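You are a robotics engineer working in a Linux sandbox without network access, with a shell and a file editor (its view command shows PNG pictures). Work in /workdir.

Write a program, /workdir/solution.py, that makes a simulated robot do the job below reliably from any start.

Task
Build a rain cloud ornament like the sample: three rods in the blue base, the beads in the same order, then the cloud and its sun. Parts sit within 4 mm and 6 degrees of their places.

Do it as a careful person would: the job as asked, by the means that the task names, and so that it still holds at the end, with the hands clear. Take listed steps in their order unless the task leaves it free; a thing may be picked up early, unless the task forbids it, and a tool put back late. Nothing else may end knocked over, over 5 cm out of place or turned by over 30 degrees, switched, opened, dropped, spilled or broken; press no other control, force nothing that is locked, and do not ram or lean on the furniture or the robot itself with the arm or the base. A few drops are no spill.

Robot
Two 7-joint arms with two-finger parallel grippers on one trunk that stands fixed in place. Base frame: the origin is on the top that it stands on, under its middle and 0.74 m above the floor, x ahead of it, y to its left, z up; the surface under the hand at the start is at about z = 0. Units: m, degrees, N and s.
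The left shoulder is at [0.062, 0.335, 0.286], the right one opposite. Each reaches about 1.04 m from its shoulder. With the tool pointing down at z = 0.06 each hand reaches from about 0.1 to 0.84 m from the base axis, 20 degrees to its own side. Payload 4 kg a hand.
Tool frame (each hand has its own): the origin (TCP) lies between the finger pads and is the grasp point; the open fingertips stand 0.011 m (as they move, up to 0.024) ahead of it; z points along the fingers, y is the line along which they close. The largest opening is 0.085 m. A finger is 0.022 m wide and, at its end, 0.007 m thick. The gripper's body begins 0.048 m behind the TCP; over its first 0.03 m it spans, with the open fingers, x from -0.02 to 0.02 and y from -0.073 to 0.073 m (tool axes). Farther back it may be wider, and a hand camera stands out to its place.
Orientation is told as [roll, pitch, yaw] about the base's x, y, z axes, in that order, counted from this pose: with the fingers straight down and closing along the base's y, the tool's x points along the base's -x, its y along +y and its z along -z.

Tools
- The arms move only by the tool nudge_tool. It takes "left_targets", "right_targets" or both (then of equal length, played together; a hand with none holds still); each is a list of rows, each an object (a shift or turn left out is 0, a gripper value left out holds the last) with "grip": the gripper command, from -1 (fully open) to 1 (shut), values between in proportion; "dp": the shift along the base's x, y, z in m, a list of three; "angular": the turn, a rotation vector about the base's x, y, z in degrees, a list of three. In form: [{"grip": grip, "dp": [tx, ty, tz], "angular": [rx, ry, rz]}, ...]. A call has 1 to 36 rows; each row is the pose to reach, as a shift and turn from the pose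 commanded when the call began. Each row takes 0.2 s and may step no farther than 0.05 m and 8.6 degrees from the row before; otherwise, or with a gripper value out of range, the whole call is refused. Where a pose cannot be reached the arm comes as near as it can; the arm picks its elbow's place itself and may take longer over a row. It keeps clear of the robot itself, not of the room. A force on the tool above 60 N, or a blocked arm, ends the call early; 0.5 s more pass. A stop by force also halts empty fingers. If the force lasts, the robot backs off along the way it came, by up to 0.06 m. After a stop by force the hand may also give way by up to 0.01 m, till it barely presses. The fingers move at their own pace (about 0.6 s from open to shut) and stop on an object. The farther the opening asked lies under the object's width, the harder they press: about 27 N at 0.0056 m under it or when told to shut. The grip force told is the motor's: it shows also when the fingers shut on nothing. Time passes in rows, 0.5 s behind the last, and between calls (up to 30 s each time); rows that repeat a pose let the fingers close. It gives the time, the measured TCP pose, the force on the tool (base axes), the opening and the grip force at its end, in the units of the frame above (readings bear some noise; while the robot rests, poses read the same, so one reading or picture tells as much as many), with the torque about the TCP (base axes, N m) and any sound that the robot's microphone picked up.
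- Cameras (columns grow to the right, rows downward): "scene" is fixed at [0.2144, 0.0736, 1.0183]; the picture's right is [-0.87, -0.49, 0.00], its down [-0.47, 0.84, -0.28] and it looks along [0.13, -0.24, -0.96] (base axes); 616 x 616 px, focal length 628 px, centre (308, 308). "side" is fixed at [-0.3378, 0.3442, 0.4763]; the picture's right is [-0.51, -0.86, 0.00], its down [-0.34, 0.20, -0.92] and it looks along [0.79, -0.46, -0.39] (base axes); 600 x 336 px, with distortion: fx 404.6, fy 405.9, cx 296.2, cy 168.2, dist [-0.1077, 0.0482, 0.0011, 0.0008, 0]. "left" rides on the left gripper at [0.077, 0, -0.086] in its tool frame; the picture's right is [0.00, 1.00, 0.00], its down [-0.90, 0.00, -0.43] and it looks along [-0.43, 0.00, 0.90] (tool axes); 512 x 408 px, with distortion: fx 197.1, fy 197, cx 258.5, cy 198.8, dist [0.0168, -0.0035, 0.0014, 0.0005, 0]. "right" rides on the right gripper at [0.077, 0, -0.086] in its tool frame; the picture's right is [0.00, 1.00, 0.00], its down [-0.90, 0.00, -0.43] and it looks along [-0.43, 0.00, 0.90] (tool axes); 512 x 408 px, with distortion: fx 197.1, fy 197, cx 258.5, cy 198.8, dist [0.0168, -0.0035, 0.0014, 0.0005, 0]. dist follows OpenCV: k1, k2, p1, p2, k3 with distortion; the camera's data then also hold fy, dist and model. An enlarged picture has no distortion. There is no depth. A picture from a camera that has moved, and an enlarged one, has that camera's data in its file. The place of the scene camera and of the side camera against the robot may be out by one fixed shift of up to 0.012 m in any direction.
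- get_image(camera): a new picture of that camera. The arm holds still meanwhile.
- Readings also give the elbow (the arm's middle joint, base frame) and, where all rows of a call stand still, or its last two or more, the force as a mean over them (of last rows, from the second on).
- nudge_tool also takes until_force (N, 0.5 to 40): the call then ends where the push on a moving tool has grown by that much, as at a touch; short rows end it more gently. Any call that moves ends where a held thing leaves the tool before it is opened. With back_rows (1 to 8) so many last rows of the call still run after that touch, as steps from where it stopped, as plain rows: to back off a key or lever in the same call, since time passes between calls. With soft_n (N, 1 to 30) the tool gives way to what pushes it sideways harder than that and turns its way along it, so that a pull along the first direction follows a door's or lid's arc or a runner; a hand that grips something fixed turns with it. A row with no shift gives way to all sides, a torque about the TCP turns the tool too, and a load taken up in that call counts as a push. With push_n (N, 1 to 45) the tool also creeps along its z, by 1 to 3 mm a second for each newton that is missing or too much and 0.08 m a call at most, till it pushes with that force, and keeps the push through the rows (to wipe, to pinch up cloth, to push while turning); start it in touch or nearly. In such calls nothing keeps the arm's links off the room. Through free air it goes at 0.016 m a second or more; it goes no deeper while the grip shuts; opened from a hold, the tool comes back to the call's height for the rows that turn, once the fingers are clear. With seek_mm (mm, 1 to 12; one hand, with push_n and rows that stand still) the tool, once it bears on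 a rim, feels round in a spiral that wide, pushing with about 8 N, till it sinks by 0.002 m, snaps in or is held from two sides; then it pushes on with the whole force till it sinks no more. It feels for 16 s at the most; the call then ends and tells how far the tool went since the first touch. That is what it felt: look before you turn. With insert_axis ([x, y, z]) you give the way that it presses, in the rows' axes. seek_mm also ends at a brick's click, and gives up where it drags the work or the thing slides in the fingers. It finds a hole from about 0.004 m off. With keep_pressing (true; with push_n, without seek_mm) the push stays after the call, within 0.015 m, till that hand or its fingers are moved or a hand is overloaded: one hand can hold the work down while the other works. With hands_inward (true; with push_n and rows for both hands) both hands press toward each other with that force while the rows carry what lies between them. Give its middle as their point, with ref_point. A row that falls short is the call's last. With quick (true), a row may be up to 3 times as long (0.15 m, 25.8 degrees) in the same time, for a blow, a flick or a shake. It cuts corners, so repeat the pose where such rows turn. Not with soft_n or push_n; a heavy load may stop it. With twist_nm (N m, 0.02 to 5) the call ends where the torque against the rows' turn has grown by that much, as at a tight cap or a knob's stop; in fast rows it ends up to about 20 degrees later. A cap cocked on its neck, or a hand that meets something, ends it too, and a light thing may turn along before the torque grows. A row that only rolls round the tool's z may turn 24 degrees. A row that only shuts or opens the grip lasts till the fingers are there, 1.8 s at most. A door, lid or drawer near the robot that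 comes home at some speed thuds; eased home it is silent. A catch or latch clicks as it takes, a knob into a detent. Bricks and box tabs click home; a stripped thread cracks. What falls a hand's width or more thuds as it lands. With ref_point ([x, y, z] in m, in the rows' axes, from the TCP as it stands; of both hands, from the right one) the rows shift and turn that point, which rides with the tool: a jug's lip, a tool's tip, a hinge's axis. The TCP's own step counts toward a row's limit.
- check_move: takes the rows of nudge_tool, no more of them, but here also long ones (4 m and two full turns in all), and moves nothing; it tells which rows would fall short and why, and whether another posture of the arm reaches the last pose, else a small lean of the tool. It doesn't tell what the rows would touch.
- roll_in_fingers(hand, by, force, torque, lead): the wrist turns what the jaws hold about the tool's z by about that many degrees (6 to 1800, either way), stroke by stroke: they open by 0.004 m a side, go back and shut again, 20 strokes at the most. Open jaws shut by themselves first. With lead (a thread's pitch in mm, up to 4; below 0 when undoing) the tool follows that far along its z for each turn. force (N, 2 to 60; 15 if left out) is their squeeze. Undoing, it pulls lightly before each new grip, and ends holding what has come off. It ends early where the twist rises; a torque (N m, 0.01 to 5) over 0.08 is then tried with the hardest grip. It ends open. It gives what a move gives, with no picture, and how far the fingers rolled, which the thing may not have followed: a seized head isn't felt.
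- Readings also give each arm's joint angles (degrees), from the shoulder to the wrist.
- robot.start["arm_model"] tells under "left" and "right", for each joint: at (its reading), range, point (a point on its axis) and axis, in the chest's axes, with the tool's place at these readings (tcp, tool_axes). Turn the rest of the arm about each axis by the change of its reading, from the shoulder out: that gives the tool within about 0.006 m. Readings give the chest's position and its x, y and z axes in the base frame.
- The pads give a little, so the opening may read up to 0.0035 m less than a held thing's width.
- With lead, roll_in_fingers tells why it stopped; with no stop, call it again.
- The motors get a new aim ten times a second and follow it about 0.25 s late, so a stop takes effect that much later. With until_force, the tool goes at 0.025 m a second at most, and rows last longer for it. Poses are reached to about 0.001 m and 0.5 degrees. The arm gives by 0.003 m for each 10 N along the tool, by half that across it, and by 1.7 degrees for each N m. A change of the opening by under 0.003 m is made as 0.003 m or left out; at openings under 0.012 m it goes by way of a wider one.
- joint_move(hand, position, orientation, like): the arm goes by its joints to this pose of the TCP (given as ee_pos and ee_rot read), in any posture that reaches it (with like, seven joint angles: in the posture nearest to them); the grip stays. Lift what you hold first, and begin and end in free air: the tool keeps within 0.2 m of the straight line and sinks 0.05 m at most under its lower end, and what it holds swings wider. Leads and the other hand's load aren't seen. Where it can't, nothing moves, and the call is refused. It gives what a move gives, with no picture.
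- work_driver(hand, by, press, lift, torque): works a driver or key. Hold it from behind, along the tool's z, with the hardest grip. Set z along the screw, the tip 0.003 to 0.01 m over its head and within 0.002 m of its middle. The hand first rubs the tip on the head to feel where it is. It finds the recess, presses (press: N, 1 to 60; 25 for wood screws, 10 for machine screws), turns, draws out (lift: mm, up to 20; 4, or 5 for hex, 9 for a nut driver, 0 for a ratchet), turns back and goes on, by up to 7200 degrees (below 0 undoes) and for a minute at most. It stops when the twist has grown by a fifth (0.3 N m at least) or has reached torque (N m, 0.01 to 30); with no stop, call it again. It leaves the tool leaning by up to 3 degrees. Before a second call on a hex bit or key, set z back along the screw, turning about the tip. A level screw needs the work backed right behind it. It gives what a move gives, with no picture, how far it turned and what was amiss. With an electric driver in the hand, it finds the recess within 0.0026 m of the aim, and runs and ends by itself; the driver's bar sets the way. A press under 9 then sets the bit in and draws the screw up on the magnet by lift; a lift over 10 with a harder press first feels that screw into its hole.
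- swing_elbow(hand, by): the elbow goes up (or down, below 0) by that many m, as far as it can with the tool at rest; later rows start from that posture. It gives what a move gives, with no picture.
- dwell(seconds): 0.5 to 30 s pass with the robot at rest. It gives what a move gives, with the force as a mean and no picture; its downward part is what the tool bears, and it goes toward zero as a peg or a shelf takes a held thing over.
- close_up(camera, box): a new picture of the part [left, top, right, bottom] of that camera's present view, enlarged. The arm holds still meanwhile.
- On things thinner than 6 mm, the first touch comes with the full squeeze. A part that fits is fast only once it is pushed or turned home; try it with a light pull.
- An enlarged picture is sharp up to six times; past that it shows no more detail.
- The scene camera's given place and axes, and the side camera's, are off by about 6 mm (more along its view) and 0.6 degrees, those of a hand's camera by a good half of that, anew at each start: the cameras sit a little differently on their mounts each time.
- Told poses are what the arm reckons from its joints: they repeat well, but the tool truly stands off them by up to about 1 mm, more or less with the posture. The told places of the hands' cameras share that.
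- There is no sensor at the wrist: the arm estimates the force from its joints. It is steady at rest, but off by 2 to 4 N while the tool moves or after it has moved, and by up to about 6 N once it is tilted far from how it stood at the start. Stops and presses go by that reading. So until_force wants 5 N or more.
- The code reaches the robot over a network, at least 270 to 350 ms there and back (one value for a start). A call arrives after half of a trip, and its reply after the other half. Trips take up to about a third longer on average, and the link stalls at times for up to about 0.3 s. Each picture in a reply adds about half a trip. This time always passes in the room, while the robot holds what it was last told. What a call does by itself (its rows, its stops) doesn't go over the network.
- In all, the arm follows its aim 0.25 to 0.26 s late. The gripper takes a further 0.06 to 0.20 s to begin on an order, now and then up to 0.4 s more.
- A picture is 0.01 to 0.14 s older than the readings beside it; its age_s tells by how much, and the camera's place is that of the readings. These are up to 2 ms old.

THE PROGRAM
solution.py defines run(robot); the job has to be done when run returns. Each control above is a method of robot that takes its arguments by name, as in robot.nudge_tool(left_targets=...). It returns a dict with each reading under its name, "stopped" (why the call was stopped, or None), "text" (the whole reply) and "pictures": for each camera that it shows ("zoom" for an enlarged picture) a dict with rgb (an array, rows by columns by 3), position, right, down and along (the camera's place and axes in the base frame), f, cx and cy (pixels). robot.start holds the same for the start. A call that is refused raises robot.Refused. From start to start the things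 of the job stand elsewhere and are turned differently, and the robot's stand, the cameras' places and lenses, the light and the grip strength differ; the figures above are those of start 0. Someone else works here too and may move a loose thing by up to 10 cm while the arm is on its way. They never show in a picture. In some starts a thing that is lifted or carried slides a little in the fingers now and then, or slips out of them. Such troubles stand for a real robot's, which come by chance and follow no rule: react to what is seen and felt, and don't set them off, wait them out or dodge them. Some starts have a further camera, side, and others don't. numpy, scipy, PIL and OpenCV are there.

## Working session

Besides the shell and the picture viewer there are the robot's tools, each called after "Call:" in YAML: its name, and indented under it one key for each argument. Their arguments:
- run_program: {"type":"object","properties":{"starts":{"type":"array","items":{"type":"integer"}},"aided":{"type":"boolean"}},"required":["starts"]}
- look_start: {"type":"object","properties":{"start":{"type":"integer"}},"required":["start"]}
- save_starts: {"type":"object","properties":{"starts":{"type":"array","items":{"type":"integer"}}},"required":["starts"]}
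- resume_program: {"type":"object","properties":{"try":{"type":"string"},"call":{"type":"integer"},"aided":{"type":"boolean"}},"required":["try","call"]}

Start 0 reads:
clock: 0.0
left_ee_pos: [0.5416, 0.0428, 0.3059]
left_ee_rot: [0.0, 0.0, 0.0]
left_wrist_force: [0.0, 0.0, 0.0]
left_moment: [0.0, 0.0, 0.0]
left_grip_width: 0.0853
left_gripper_force: 0.0
left_joint angles: [20.9, 37.6, -21.7, 55.7, 13.0, 88.8, 141.3]
left_elbow: [0.2998, 0.245, 0.621]
right_ee_pos: [0.4904, -0.4132, 0.2982]
right_ee_rot: [-0.1, -0.1, 0.0]
right_wrist_force: [0.0, 0.0, 0.0]
right_moment: [0.0, 0.0, 0.0]
right_grip_width: 0.0853
right_gripper_force: 0.1
right_joint angles: [30.2, 26.8, 64.0, 87.2, -24.2, 81.0, -144.9]
right_elbow: [0.2329, -0.2399, 0.6589]
chest position: [-0.0, 0.0, 0.2859]
chest axes: [[1.0, 0.0, 0.0], [0.0, 1.0, 0.0], [0.0, 0.0, 1.0]]
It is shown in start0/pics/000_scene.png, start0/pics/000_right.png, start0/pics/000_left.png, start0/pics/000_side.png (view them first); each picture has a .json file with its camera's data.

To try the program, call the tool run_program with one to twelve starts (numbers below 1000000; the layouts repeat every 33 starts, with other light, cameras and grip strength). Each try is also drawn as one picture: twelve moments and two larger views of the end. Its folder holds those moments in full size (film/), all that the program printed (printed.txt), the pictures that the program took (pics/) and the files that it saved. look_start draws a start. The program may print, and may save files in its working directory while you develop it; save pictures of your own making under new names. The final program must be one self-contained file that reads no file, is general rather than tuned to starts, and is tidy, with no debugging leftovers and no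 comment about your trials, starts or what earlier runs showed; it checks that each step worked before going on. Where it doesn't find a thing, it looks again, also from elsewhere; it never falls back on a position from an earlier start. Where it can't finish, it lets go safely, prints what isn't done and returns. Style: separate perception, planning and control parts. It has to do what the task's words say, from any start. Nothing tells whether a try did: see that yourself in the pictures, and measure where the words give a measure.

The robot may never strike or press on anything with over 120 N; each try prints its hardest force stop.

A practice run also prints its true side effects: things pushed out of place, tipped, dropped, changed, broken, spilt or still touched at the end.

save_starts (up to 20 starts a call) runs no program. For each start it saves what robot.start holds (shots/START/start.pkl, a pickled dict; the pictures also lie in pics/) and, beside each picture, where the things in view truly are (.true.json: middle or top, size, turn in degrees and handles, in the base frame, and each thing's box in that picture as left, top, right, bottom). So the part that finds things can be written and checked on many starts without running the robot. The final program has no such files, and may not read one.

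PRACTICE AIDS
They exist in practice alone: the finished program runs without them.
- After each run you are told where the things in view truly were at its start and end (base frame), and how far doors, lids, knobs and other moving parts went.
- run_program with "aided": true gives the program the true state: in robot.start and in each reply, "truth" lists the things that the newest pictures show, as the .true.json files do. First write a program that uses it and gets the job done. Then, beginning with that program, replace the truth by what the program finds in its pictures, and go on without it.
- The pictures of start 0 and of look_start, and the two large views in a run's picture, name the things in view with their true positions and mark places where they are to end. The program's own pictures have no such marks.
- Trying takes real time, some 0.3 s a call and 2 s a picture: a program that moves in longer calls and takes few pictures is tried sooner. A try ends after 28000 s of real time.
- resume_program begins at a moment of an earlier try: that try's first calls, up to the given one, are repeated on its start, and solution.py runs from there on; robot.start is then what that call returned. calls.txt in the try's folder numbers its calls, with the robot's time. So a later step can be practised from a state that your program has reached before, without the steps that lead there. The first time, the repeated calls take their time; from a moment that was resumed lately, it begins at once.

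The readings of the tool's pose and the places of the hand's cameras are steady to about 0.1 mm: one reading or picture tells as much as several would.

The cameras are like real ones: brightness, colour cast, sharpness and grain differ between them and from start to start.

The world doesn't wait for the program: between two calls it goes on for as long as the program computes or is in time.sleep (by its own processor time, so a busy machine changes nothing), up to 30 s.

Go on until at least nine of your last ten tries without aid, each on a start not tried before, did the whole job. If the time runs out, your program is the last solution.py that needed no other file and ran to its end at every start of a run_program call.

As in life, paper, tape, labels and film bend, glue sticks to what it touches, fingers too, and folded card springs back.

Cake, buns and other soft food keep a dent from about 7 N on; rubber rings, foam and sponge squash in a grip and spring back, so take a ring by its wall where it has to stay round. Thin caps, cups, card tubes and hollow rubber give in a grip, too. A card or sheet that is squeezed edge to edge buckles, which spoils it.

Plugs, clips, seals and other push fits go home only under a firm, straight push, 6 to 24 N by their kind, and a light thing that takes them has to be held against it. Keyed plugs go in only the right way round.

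```bash
cd /workdir; ls -laR . | head -50; cat start0/pics/*.json; nproc; free -g; python3 -c "import cv2, scipy, numpy, sys; print(cv2.__version__, scipy.__version__, numpy.__version__, sys.version)"
```

```text
.:
total 16
drwxr-xr-x  4 agent agent 4096 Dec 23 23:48 .
drwxr-xr-x 22 root  root  4096 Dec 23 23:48 ..
drwxr-xr-x  2 agent agent 4096 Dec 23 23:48 pics
drwxr-xr-x  3 agent agent 4096 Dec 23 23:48 start0

./pics:
total 8
drwxr-xr-x 2 agent agent 4096 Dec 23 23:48 .
drwxr-xr-x 4 agent agent 4096 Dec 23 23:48 ..

./start0:
total 12
drwxr-xr-x 3 agent agent 4096 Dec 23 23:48 .
drwxr-xr-x 4 agent agent 4096 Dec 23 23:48 ..
drwxr-xr-x 2 agent agent 4096 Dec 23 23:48 pics

./start0/pics:
total 1240
drwxr-xr-x 2 agent agent   4096 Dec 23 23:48 .
drwxr-xr-x 3 agent agent   4096 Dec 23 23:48 ..
-rw-r--r-- 1 agent agent    271 Jan  1  1970 000_left.json
-rw-r--r-- 1 agent agent 268103 Jan  1  1970 000_left.png
-rw-r--r-- 1 agent agent    275 Jan  1  1970 000_right.json
-rw-r--r-- 1 agent agent 238870 Jan  1  1970 000_right.png
-rw-r--r-- 1 agent agent    198 Jan  1  1970 000_scene.json
-rw-r--r-- 1 agent agent 447184 Jan  1  1970 000_scene.png
-rw-r--r-- 1 agent agent    277 Jan  1  1970 000_side.json
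-rw-r--r-- 1 agent agent 281266 Jan  1  1970 000_side.png
{"position": [0.4645, 0.0426, 0.3917], "right": [0.0017, 1.0, 0.0], "down": [0.9033, -0.0016, 0.4291], "along": [0.4291, -0.0007, -0.9033], "f": 197.1, "cx": 258.5, "cy": 198.8, "fy": 197.0, "dist": [0.0168, -0.0035, 0.0014, 0.0005, 0], "model": "radial", "age_s": 0.097}{"position": [0.4141, -0.4127, 0.3848], "right": [0.0006, 1.0, -0.0008], "down": [0.9026, -0.0002, 0.4305], "along": [0.4305, -0.001, -0.9026], "f": 197.1, "cx": 258.5, "cy": 198.8, "fy": 197.0, "dist": [0.0168, -0.0035, 0.0014, 0.0005, 0], "model": "radial", "age_s": 0.077}{"position": [0.2144, 0.0736, 1.0183], "right": [-0.8726, -0.4885, 0.0], "down": [-0.4695, 0.8386, -0.2762], "along": [0.1349, -0.241, -0.9611], "f": 628.5, "cx": 308.0, "cy": 308.0, "age_s": 0.076}{"position": [-0.3378, 0.3442, 0.4763], "right": [-0.505, -0.8631, 0.0], "down": [-0.3388, 0.1982, -0.9197], "along": [0.7939, -0.4644, -0.3925], "f": 404.6, "cx": 296.2, "cy": 168.2, "fy": 405.9, "dist": [-0.1077, 0.0482, 0.0011, 0.0008, 0], "model": "radial", "age_s": 0.103}2
               total        used        free      shared  buff/cache   available
Mem:               3           0           3           0           0           3
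Swap:              0           0           0
4.12.0 1.16.1 2.3.5 3.13.15 (main, Aug  5 2026, 12:25:43) [GCC 15.3.0]
```

View /workdir/start0/pics/000_scene.png

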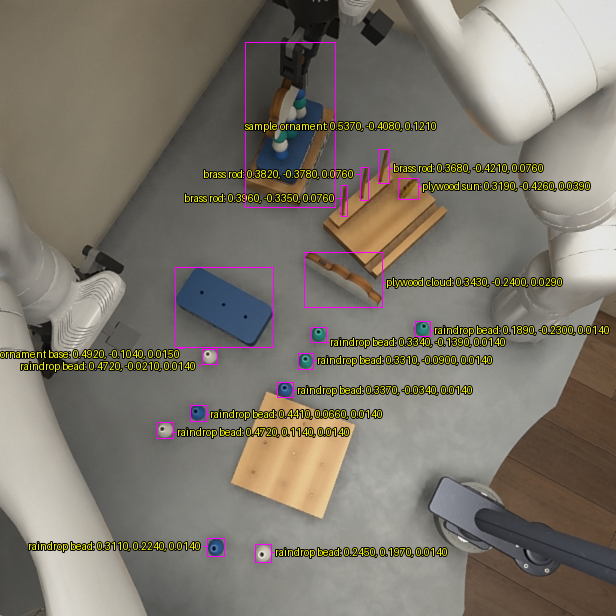

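View /workdir/start0/pics/000_right.png

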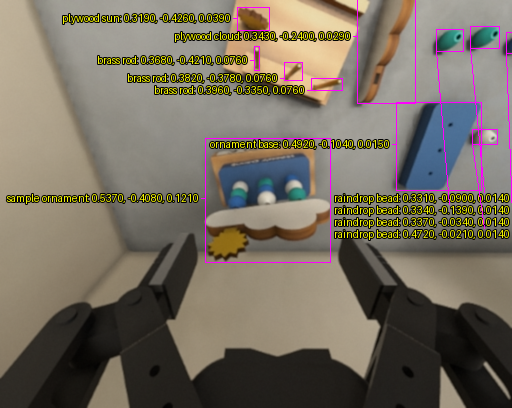

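View /workdir/start0/pics/000_left.png

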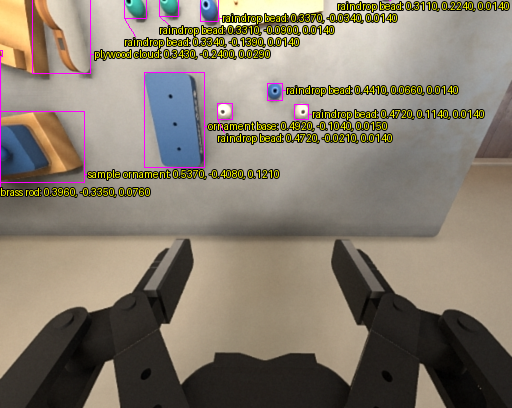

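View /workdir/start0/pics/000_side.png

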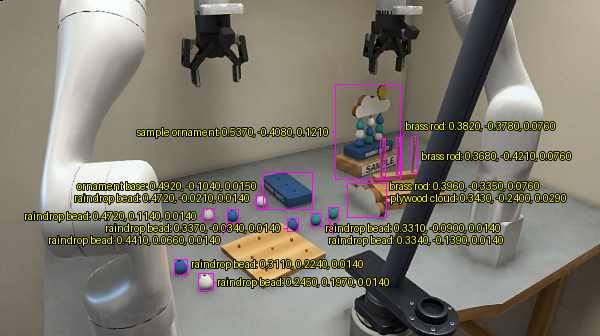

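Call:
save_starts:
  starts: [0,1,2,3,4,5,6,7,8,9,10,11,12,13,14,15,16,17,18,19]

```text
shots/0: start.pkl, pics/000_scene.true.json, pics/000_right.true.json, pics/000_left.true.json, pics/000_side.true.json
shots/1: start.pkl, pics/000_scene.true.json, pics/000_right.true.json, pics/000_left.true.json, pics/000_side.true.json
shots/2: start.pkl, pics/000_scene.true.json, pics/000_right.true.json, pics/000_left.true.json, pics/000_side.true.json
shots/3: start.pkl, pics/000_scene.true.json, pics/000_right.true.json, pics/000_left.true.json, pics/000_side.true.json
shots/4: start.pkl, pics/000_scene.true.json, pics/000_right.true.json, pics/000_left.true.json, pics/000_side.true.json
shots/5: start.pkl, pics/000_scene.true.json, pics/000_right.true.json, pics/000_left.true.json, pics/000_side.true.json
shots/6: start.pkl, pics/000_scene.true.json, pics/000_right.true.json, pics/000_left.true.json, pics/000_side.true.json
shots/7: start.pkl, pics/000_scene.true.json, pics/000_right.true.json, pics/000_left.true.json, pics/000_side.true.json
shots/8: start.pkl, pics/000_scene.true.json, pics/000_right.true.json, pics/000_left.true.json, pics/000_side.true.json
shots/9: start.pkl, pics/000_scene.true.json, pics/000_right.true.json, pics/000_left.true.json, pics/000_side.true.json
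shots/10: start.pkl, pics/000_scene.true.json, pics/000_right.true.json, pics/000_left.true.json, pics/000_side.true.json
shots/11: start.pkl, pics/000_scene.true.json, pics/000_right.true.json, pics/000_left.true.json, pics/000_side.true.json
shots/12: start.pkl, pics/000_scene.true.json, pics/000_right.true.json, pics/000_left.true.json, pics/000_side.true.json
shots/13: start.pkl, pics/000_scene.true.json, pics/000_right.true.json, pics/000_left.true.json, pics/000_side.true.json
shots/14: start.pkl, pics/000_scene.true.json, pics/000_right.true.json, pics/000_left.true.json, pics/000_side.true.json
shots/15: start.pkl, pics/000_scene.true.json, pics/000_right.true.json, pics/000_left.true.json, pics/000_side.true.json
shots/16: start.pkl, pics/000_scene.true.json, pics/000_right.true.json, pics/000_left.true.json, pics/000_side.true.json
shots/17: start.pkl, pics/000_scene.true.json, pics/000_right.true.json, pics/000_left.true.json, pics/000_side.true.json
shots/18: start.pkl, pics/000_scene.true.json, pics/000_right.true.json, pics/000_left.true.json, pics/000_side.true.json
shots/19: start.pkl, pics/000_scene.true.json, pics/000_right.true.json, pics/000_left.true.json, pics/000_side.true.json
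```

Call:
save_starts:
  starts: [20,21,22,23,24,25,26,27,28,29,30,31,32]

```text
shots/20: start.pkl, pics/000_scene.true.json, pics/000_right.true.json, pics/000_left.true.json, pics/000_side.true.json
shots/21: start.pkl, pics/000_scene.true.json, pics/000_right.true.json, pics/000_left.true.json, pics/000_side.true.json
shots/22: start.pkl, pics/000_scene.true.json, pics/000_right.true.json, pics/000_left.true.json, pics/000_side.true.json
shots/23: start.pkl, pics/000_scene.true.json, pics/000_right.true.json, pics/000_left.true.json, pics/000_side.true.json
shots/24: start.pkl, pics/000_scene.true.json, pics/000_right.true.json, pics/000_left.true.json, pics/000_side.true.json
shots/25: start.pkl, pics/000_scene.true.json, pics/000_right.true.json, pics/000_left.true.json, pics/000_side.true.json
shots/26: start.pkl, pics/000_scene.true.json, pics/000_right.true.json, pics/000_left.true.json, pics/000_side.true.json
shots/27: start.pkl, pics/000_scene.true.json, pics/000_right.true.json, pics/000_left.true.json, pics/000_side.true.json
shots/28: start.pkl, pics/000_scene.true.json, pics/000_right.true.json, pics/000_left.true.json, pics/000_side.true.json
shots/29: start.pkl, pics/000_scene.true.json, pics/000_right.true.json, pics/000_left.true.json, pics/000_side.true.json
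shots/30: start.pkl, pics/000_scene.true.json, pics/000_right.true.json, pics/000_left.true.json, pics/000_side.true.json
shots/31: start.pkl, pics/000_scene.true.json, pics/000_right.true.json, pics/000_left.true.json, pics/000_side.true.json
shots/32: start.pkl, pics/000_scene.true.json, pics/000_right.true.json, pics/000_left.true.json, pics/000_side.true.json
```

```bash
cd /workdir; ls shots/0 shots/0/pics; python3 -c "
import json,pickle
for t in json.load(open('shots/0/pics/000_scene.true.json')) if isinstance(json.load(open('shots/0/pics/000_scene.true.json')),list) else [json.load(open('shots/0/pics/000_scene.true.json'))]: print(t)
s=pickle.load(open('shots/0/start.pkl','rb'))
for k,v in s.items():
    if k!='pictures': print(k, repr(v))
for k,v in s['pictures'].items(): print(k,{a:(b if a!='rgb' else b.shape) for a,b in v.items()})
"
```

```text
shots/0:
pics
start.pkl

shots/0/pics:
000_left.json
000_left.png
000_left.true.json
000_right.json
000_right.png
000_right.true.json
000_scene.json
000_scene.png
000_scene.true.json
000_side.json
000_side.png
000_side.true.json
{'time_s': 0.0, 'things': [{'name': 'ornament base', 'centre': [0.492, -0.104, 0.015], 'size': [0.15, 0.072, 0.03], 'yaw': 179.0, 'tilt': 0, 'foot_top_z': [0.0, 0.03], 'box': [175, 267, 273, 347]}, {'name': 'raindrop bead', 'centre': [0.311, 0.224, 0.014], 'size': [0.025, 0.025, 0.027], 'yaw': -46.0, 'tilt': 0, 'foot_top_z': [0.0, 0.027], 'box': [207, 538, 224, 556]}, {'name': 'raindrop bead', 'centre': [0.472, 0.114, 0.014], 'size': [0.025, 0.025, 0.027], 'yaw': -140.0, 'tilt': 0, 'foot_top_z': [0.0, 0.027], 'box': [157, 422, 173, 438]}, {'name': 'raindrop bead', 'centre': [0.331, -0.09, 0.014], 'size': [0.025, 0.025, 0.027], 'yaw': -35.0, 'tilt': 0, 'foot_top_z': [0.0, 0.027], 'box': [298,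 353, 313, 369]}, {'name': 'raindrop bead', 'centre': [0.334, -0.139, 0.014], 'size': [0.025, 0.025, 0.027], 'yaw': -23.0, 'tilt': 0, 'foot_top_z': [0.0, 0.027], 'box': [311, 327, 326, 342]}, {'name': 'raindrop bead', 'centre': [0.337, -0.034, 0.014], 'size': [0.025, 0.025, 0.027], 'yaw': -111.0, 'tilt': 0, 'foot_top_z': [0.0, 0.027], 'box': [277, 382, 293, 397]}, {'name': 'raindrop bead', 'centre': [0.472, -0.021, 0.014], 'size': [0.025, 0.025, 0.027], 'yaw': 106.0, 'tilt': 0, 'foot_top_z': [0.0, 0.027], 'box': [202, 349, 217, 364]}, {'name': 'raindrop bead', 'centre': [0.245, 0.197, 0.014], 'size': [0.025, 0.025, 0.027], 'yaw': 158.0, 'tilt': 0, 'foot_top_z': [0.0, 0.027], 'box': [255, 544, 271, 562]}, {'name': 'raindrop bead', 'centre': [0.189, -0.23, 0.014], 'size': [0.025, 0.025, 0.027], 'yaw': 30.0, 'tilt': 0, 'foot_top_z': [0.0, 0.027], 'box': [415, 321, 430, 336]}, {'name': 'raindrop bead', 'centre': [0.441, 0.066, 0.014], 'size': [0.025, 0.025, 0.027], 'yaw': 120.0, 'tilt': 0, 'foot_top_z': [0.0, 0.027], 'box': [190, 405, 206, 421]}, {'name': 'brass rod', 'centre': [0.396, -0.335, 0.076], 'size': [0.006, 0.006, 0.132], 'yaw': -108.0, 'tilt': 0, 'foot_top_z': [0.01, 0.142], 'box': [341, 185, 347, 216]}, {'name': 'brass rod', 'centre': [0.382, -0.378, 0.076], 'size': [0.006, 0.006, 0.132], 'yaw': -108.0, 'tilt': 0, 'foot_top_z': [0.01, 0.142], 'box': [360, 167, 368, 200]}, {'name': 'brass rod', 'centre': [0.368, -0.421, 0.076], 'size': [0.006, 0.006, 0.132], 'yaw': -108.0, 'tilt': 0, 'foot_top_z': [0.01, 0.142], 'box': [378, 149, 389, 183]}, {'name': 'plywood cloud', 'centre': [0.343, -0.24, 0.029], 'size': [0.145, 0.015, 0.058], 'yaw': -5.0, 'tilt': 0, 'foot_top_z': [0.0, 0.058], 'box': [304, 252, 382, 307]}, {'name': 'plywood sun', 'centre': [0.319, -0.426, 0.039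], 'size': [0.038, 0.006, 0.058], 'yaw': -108.0, 'tilt': 0, 'foot_top_z': [0.01, 0.068], 'box': [398, 178, 418, 199]}, {'name': 'sample ornament', 'centre': [0.537, -0.408, 0.121], 'size': [0.18, 0.1, 0.241], 'yaw': -82.0, 'tilt': 0, 'foot_top_z': [0.0, 0.241], 'box': [245, 42, 335, 207]}]}
stopped None
text 'clock: 0.0\nleft_ee_pos: [0.5416, 0.0428, 0.3059]\nleft_ee_rot: [0.0, 0.0, 0.0]\nleft_wrist_force: [0.0, 0.0, 0.0]\nleft_moment: [0.0, 0.0, 0.0]\nleft_grip_width: 0.0853\nleft_gripper_force: 0.0\nleft_joint angles: [20.9, 37.6, -21.7, 55.7, 13.0, 88.8, 141.3]\nleft_elbow: [0.2998, 0.245, 0.621]\nright_ee_pos: [0.4904, -0.4132, 0.2982]\nright_ee_rot: [-0.1, -0.1, 0.0]\nright_wrist_force: [0.0, 0.0, 0.0]\nright_moment: [0.0, 0.0, 0.0]\nright_grip_width: 0.0853\nright_gripper_force: 0.1\nright_joint angles: [30.2, 26.8, 64.0, 87.2, -24.2, 81.0, -144.9]\nright_elbow: [0.2329, -0.2399, 0.6589]\nchest position: [-0.0, 0.0, 0.2859]\nchest axes: [[1.0, 0.0, 0.0], [0.0, 1.0, 0.0], [0.0, 0.0, 1.0]]'
clock 0.0
left_ee_pos [0.5416, 0.0428, 0.3059]
left_ee_rot [0.0, 0.0, 0.0]
left_wrist_force [0.0, 0.0, 0.0]
left_moment [0.0, 0.0, 0.0]
left_grip_width 0.0853
left_gripper_force 0.0
left_joint angles [20.9, 37.6, -21.7, 55.7, 13.0, 88.8, 141.3]
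left_elbow [0.2998, 0.245, 0.621]
right_ee_pos [0.4904, -0.4132, 0.2982]
right_ee_rot [-0.1, -0.1, 0.0]
right_wrist_force [0.0, 0.0, 0.0]
right_moment [0.0, 0.0, 0.0]
right_grip_width 0.0853
right_gripper_force 0.1
right_joint angles [30.2, 26.8, 64.0, 87.2, -24.2, 81.0, -144.9]
right_elbow [0.2329, -0.2399, 0.6589]
chest position [-0.0, 0.0, 0.2859]
chest axes [[1.0, 0.0, 0.0], [0.0, 1.0, 0.0], [0.0, 0.0, 1.0]]
arm_model {'left': {'at': [20.87, 37.6, -21.73, 55.68, 13.04, 88.76, 141.34], 'range': [[-175.0, 175.0], [-126.0, 126.0], [-175.0, 175.0], [2.0, 145.0], [-175.0, 175.0], [-117.0, 117.0], [-175.0, 175.0]], 'point': [[0.06, 0.33, -0.1283], [0.0619, 0.335, 0.0], [0.1841, 0.2952, 0.1667], [0.3002, 0.2446, 0.3348], [0.459, 0.1095, 0.3318], [0.5416, 0.0432, 0.3295], [0.5415, 0.043, 0.1621]], 'axis': [[0.0, 0.0, -1.0], [0.3563, 0.9344, 0.0], [0.5701, -0.2174, 0.7923], [0.605, 0.7635, -0.2259], [0.7805, -0.6248, -0.0214], [0.625, 0.7807, -0.0003], [0.0, -0.0004, -1.0]], 'slides': [False, False, False, False, False, False, False], 'tcp': [0.5415, 0.0429, 0.02], 'tool_axes': [[-1.0, 0.0003, 0.0], [0.0003, 1.0, -0.0004], [0.0, -0.0004, -1.0]]}, 'right': {'at': [30.24, 26.8, 63.97, 87.25, -24.18, 81.0, -144.91], 'range': [[-175.0, 175.0], [-126.0, 126.0], [-175.0, 175.0], [2.0, 145.0], [-175.0, 175.0], [-117.0, 117.0], [-175.0, 175.0]], 'point': [[0.06, -0.33, -0.1283], [0.0627, -0.3346, 0.0], [0.1479, -0.2924, 0.1878], [0.2328, -0.2396, 0.373], [0.4044, -0.3529, 0.3382], [0.4902, -0.4128, 0.3218], [0.4904, -0.4129, 0.1543]], 'axis': [[0.0, 0.0, 1.0], [-0.5037, 0.8639, 0.0], [-0.3895, -0.2271, -0.8926], [0.4718, 0.7831, -0.4051], [-0.8088, 0.5673, 0.1548], [0.5742, 0.8187, -0.0004], [-0.0011, 0.0013, 1.0]], 'slides': [False, False, False, False, False, False, False], 'tcp':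 [0.4906, -0.4131, 0.0123], 'tool_axes': [[-1.0, -0.0008, -0.0011], [-0.0008, 1.0, -0.0013], [0.0011, -0.0013, -1.0]]}}
scene {'position': array([0.2144, 0.0736, 1.0183]), 'right': array([-0.8726, -0.4885,  0.    ]), 'down': array([-0.4695,  0.8386, -0.2762]), 'along': array([ 0.1349, -0.241 , -0.9611]), 'f': 628.5, 'cx': 308.0, 'cy': 308.0, 'age_s': 0.076, 'rgb': (616, 616, 3)}
right {'position': array([ 0.4141, -0.4127,  0.3848]), 'right': array([ 6.e-04,  1.e+00, -8.e-04]), 'down': array([ 9.026e-01, -2.000e-04,  4.305e-01]), 'along': array([ 0.4305, -0.001 , -0.9026]), 'f': 197.1, 'cx': 258.5, 'cy': 198.8, 'fy': 197.0, 'dist': array([ 0.0168, -0.0035,  0.0014,  0.0005,  0.    ]), 'model': 'radial', 'age_s': 0.077, 'rgb': (408, 512, 3)}
left {'position': array([0.4645, 0.0426, 0.3917]), 'right': array([0.0017, 1.    , 0.    ]), 'down': array([ 0.9033, -0.0016,  0.4291]), 'along': array([ 4.291e-01, -7.000e-04, -9.033e-01]), 'f': 197.1, 'cx': 258.5, 'cy': 198.8, 'fy': 197.0, 'dist': array([ 0.0168, -0.0035,  0.0014,  0.0005,  0.    ]), 'model': 'radial', 'age_s': 0.097, 'rgb': (408, 512, 3)}
side {'position': array([-0.3378,  0.3442,  0.4763]), 'right': array([-0.505 , -0.8631,  0.    ]), 'down': array([-0.3388,  0.1982, -0.9197]), 'along': array([ 0.7939, -0.4644, -0.3925]), 'f': 404.6, 'cx': 296.2, 'cy': 168.2, 'fy': 405.9, 'dist': array([-0.1077,  0.0482,  0.0011,  0.0008,  0.    ]), 'model': 'radial', 'age_s': 0.103, 'rgb': (336, 600, 3)}
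```

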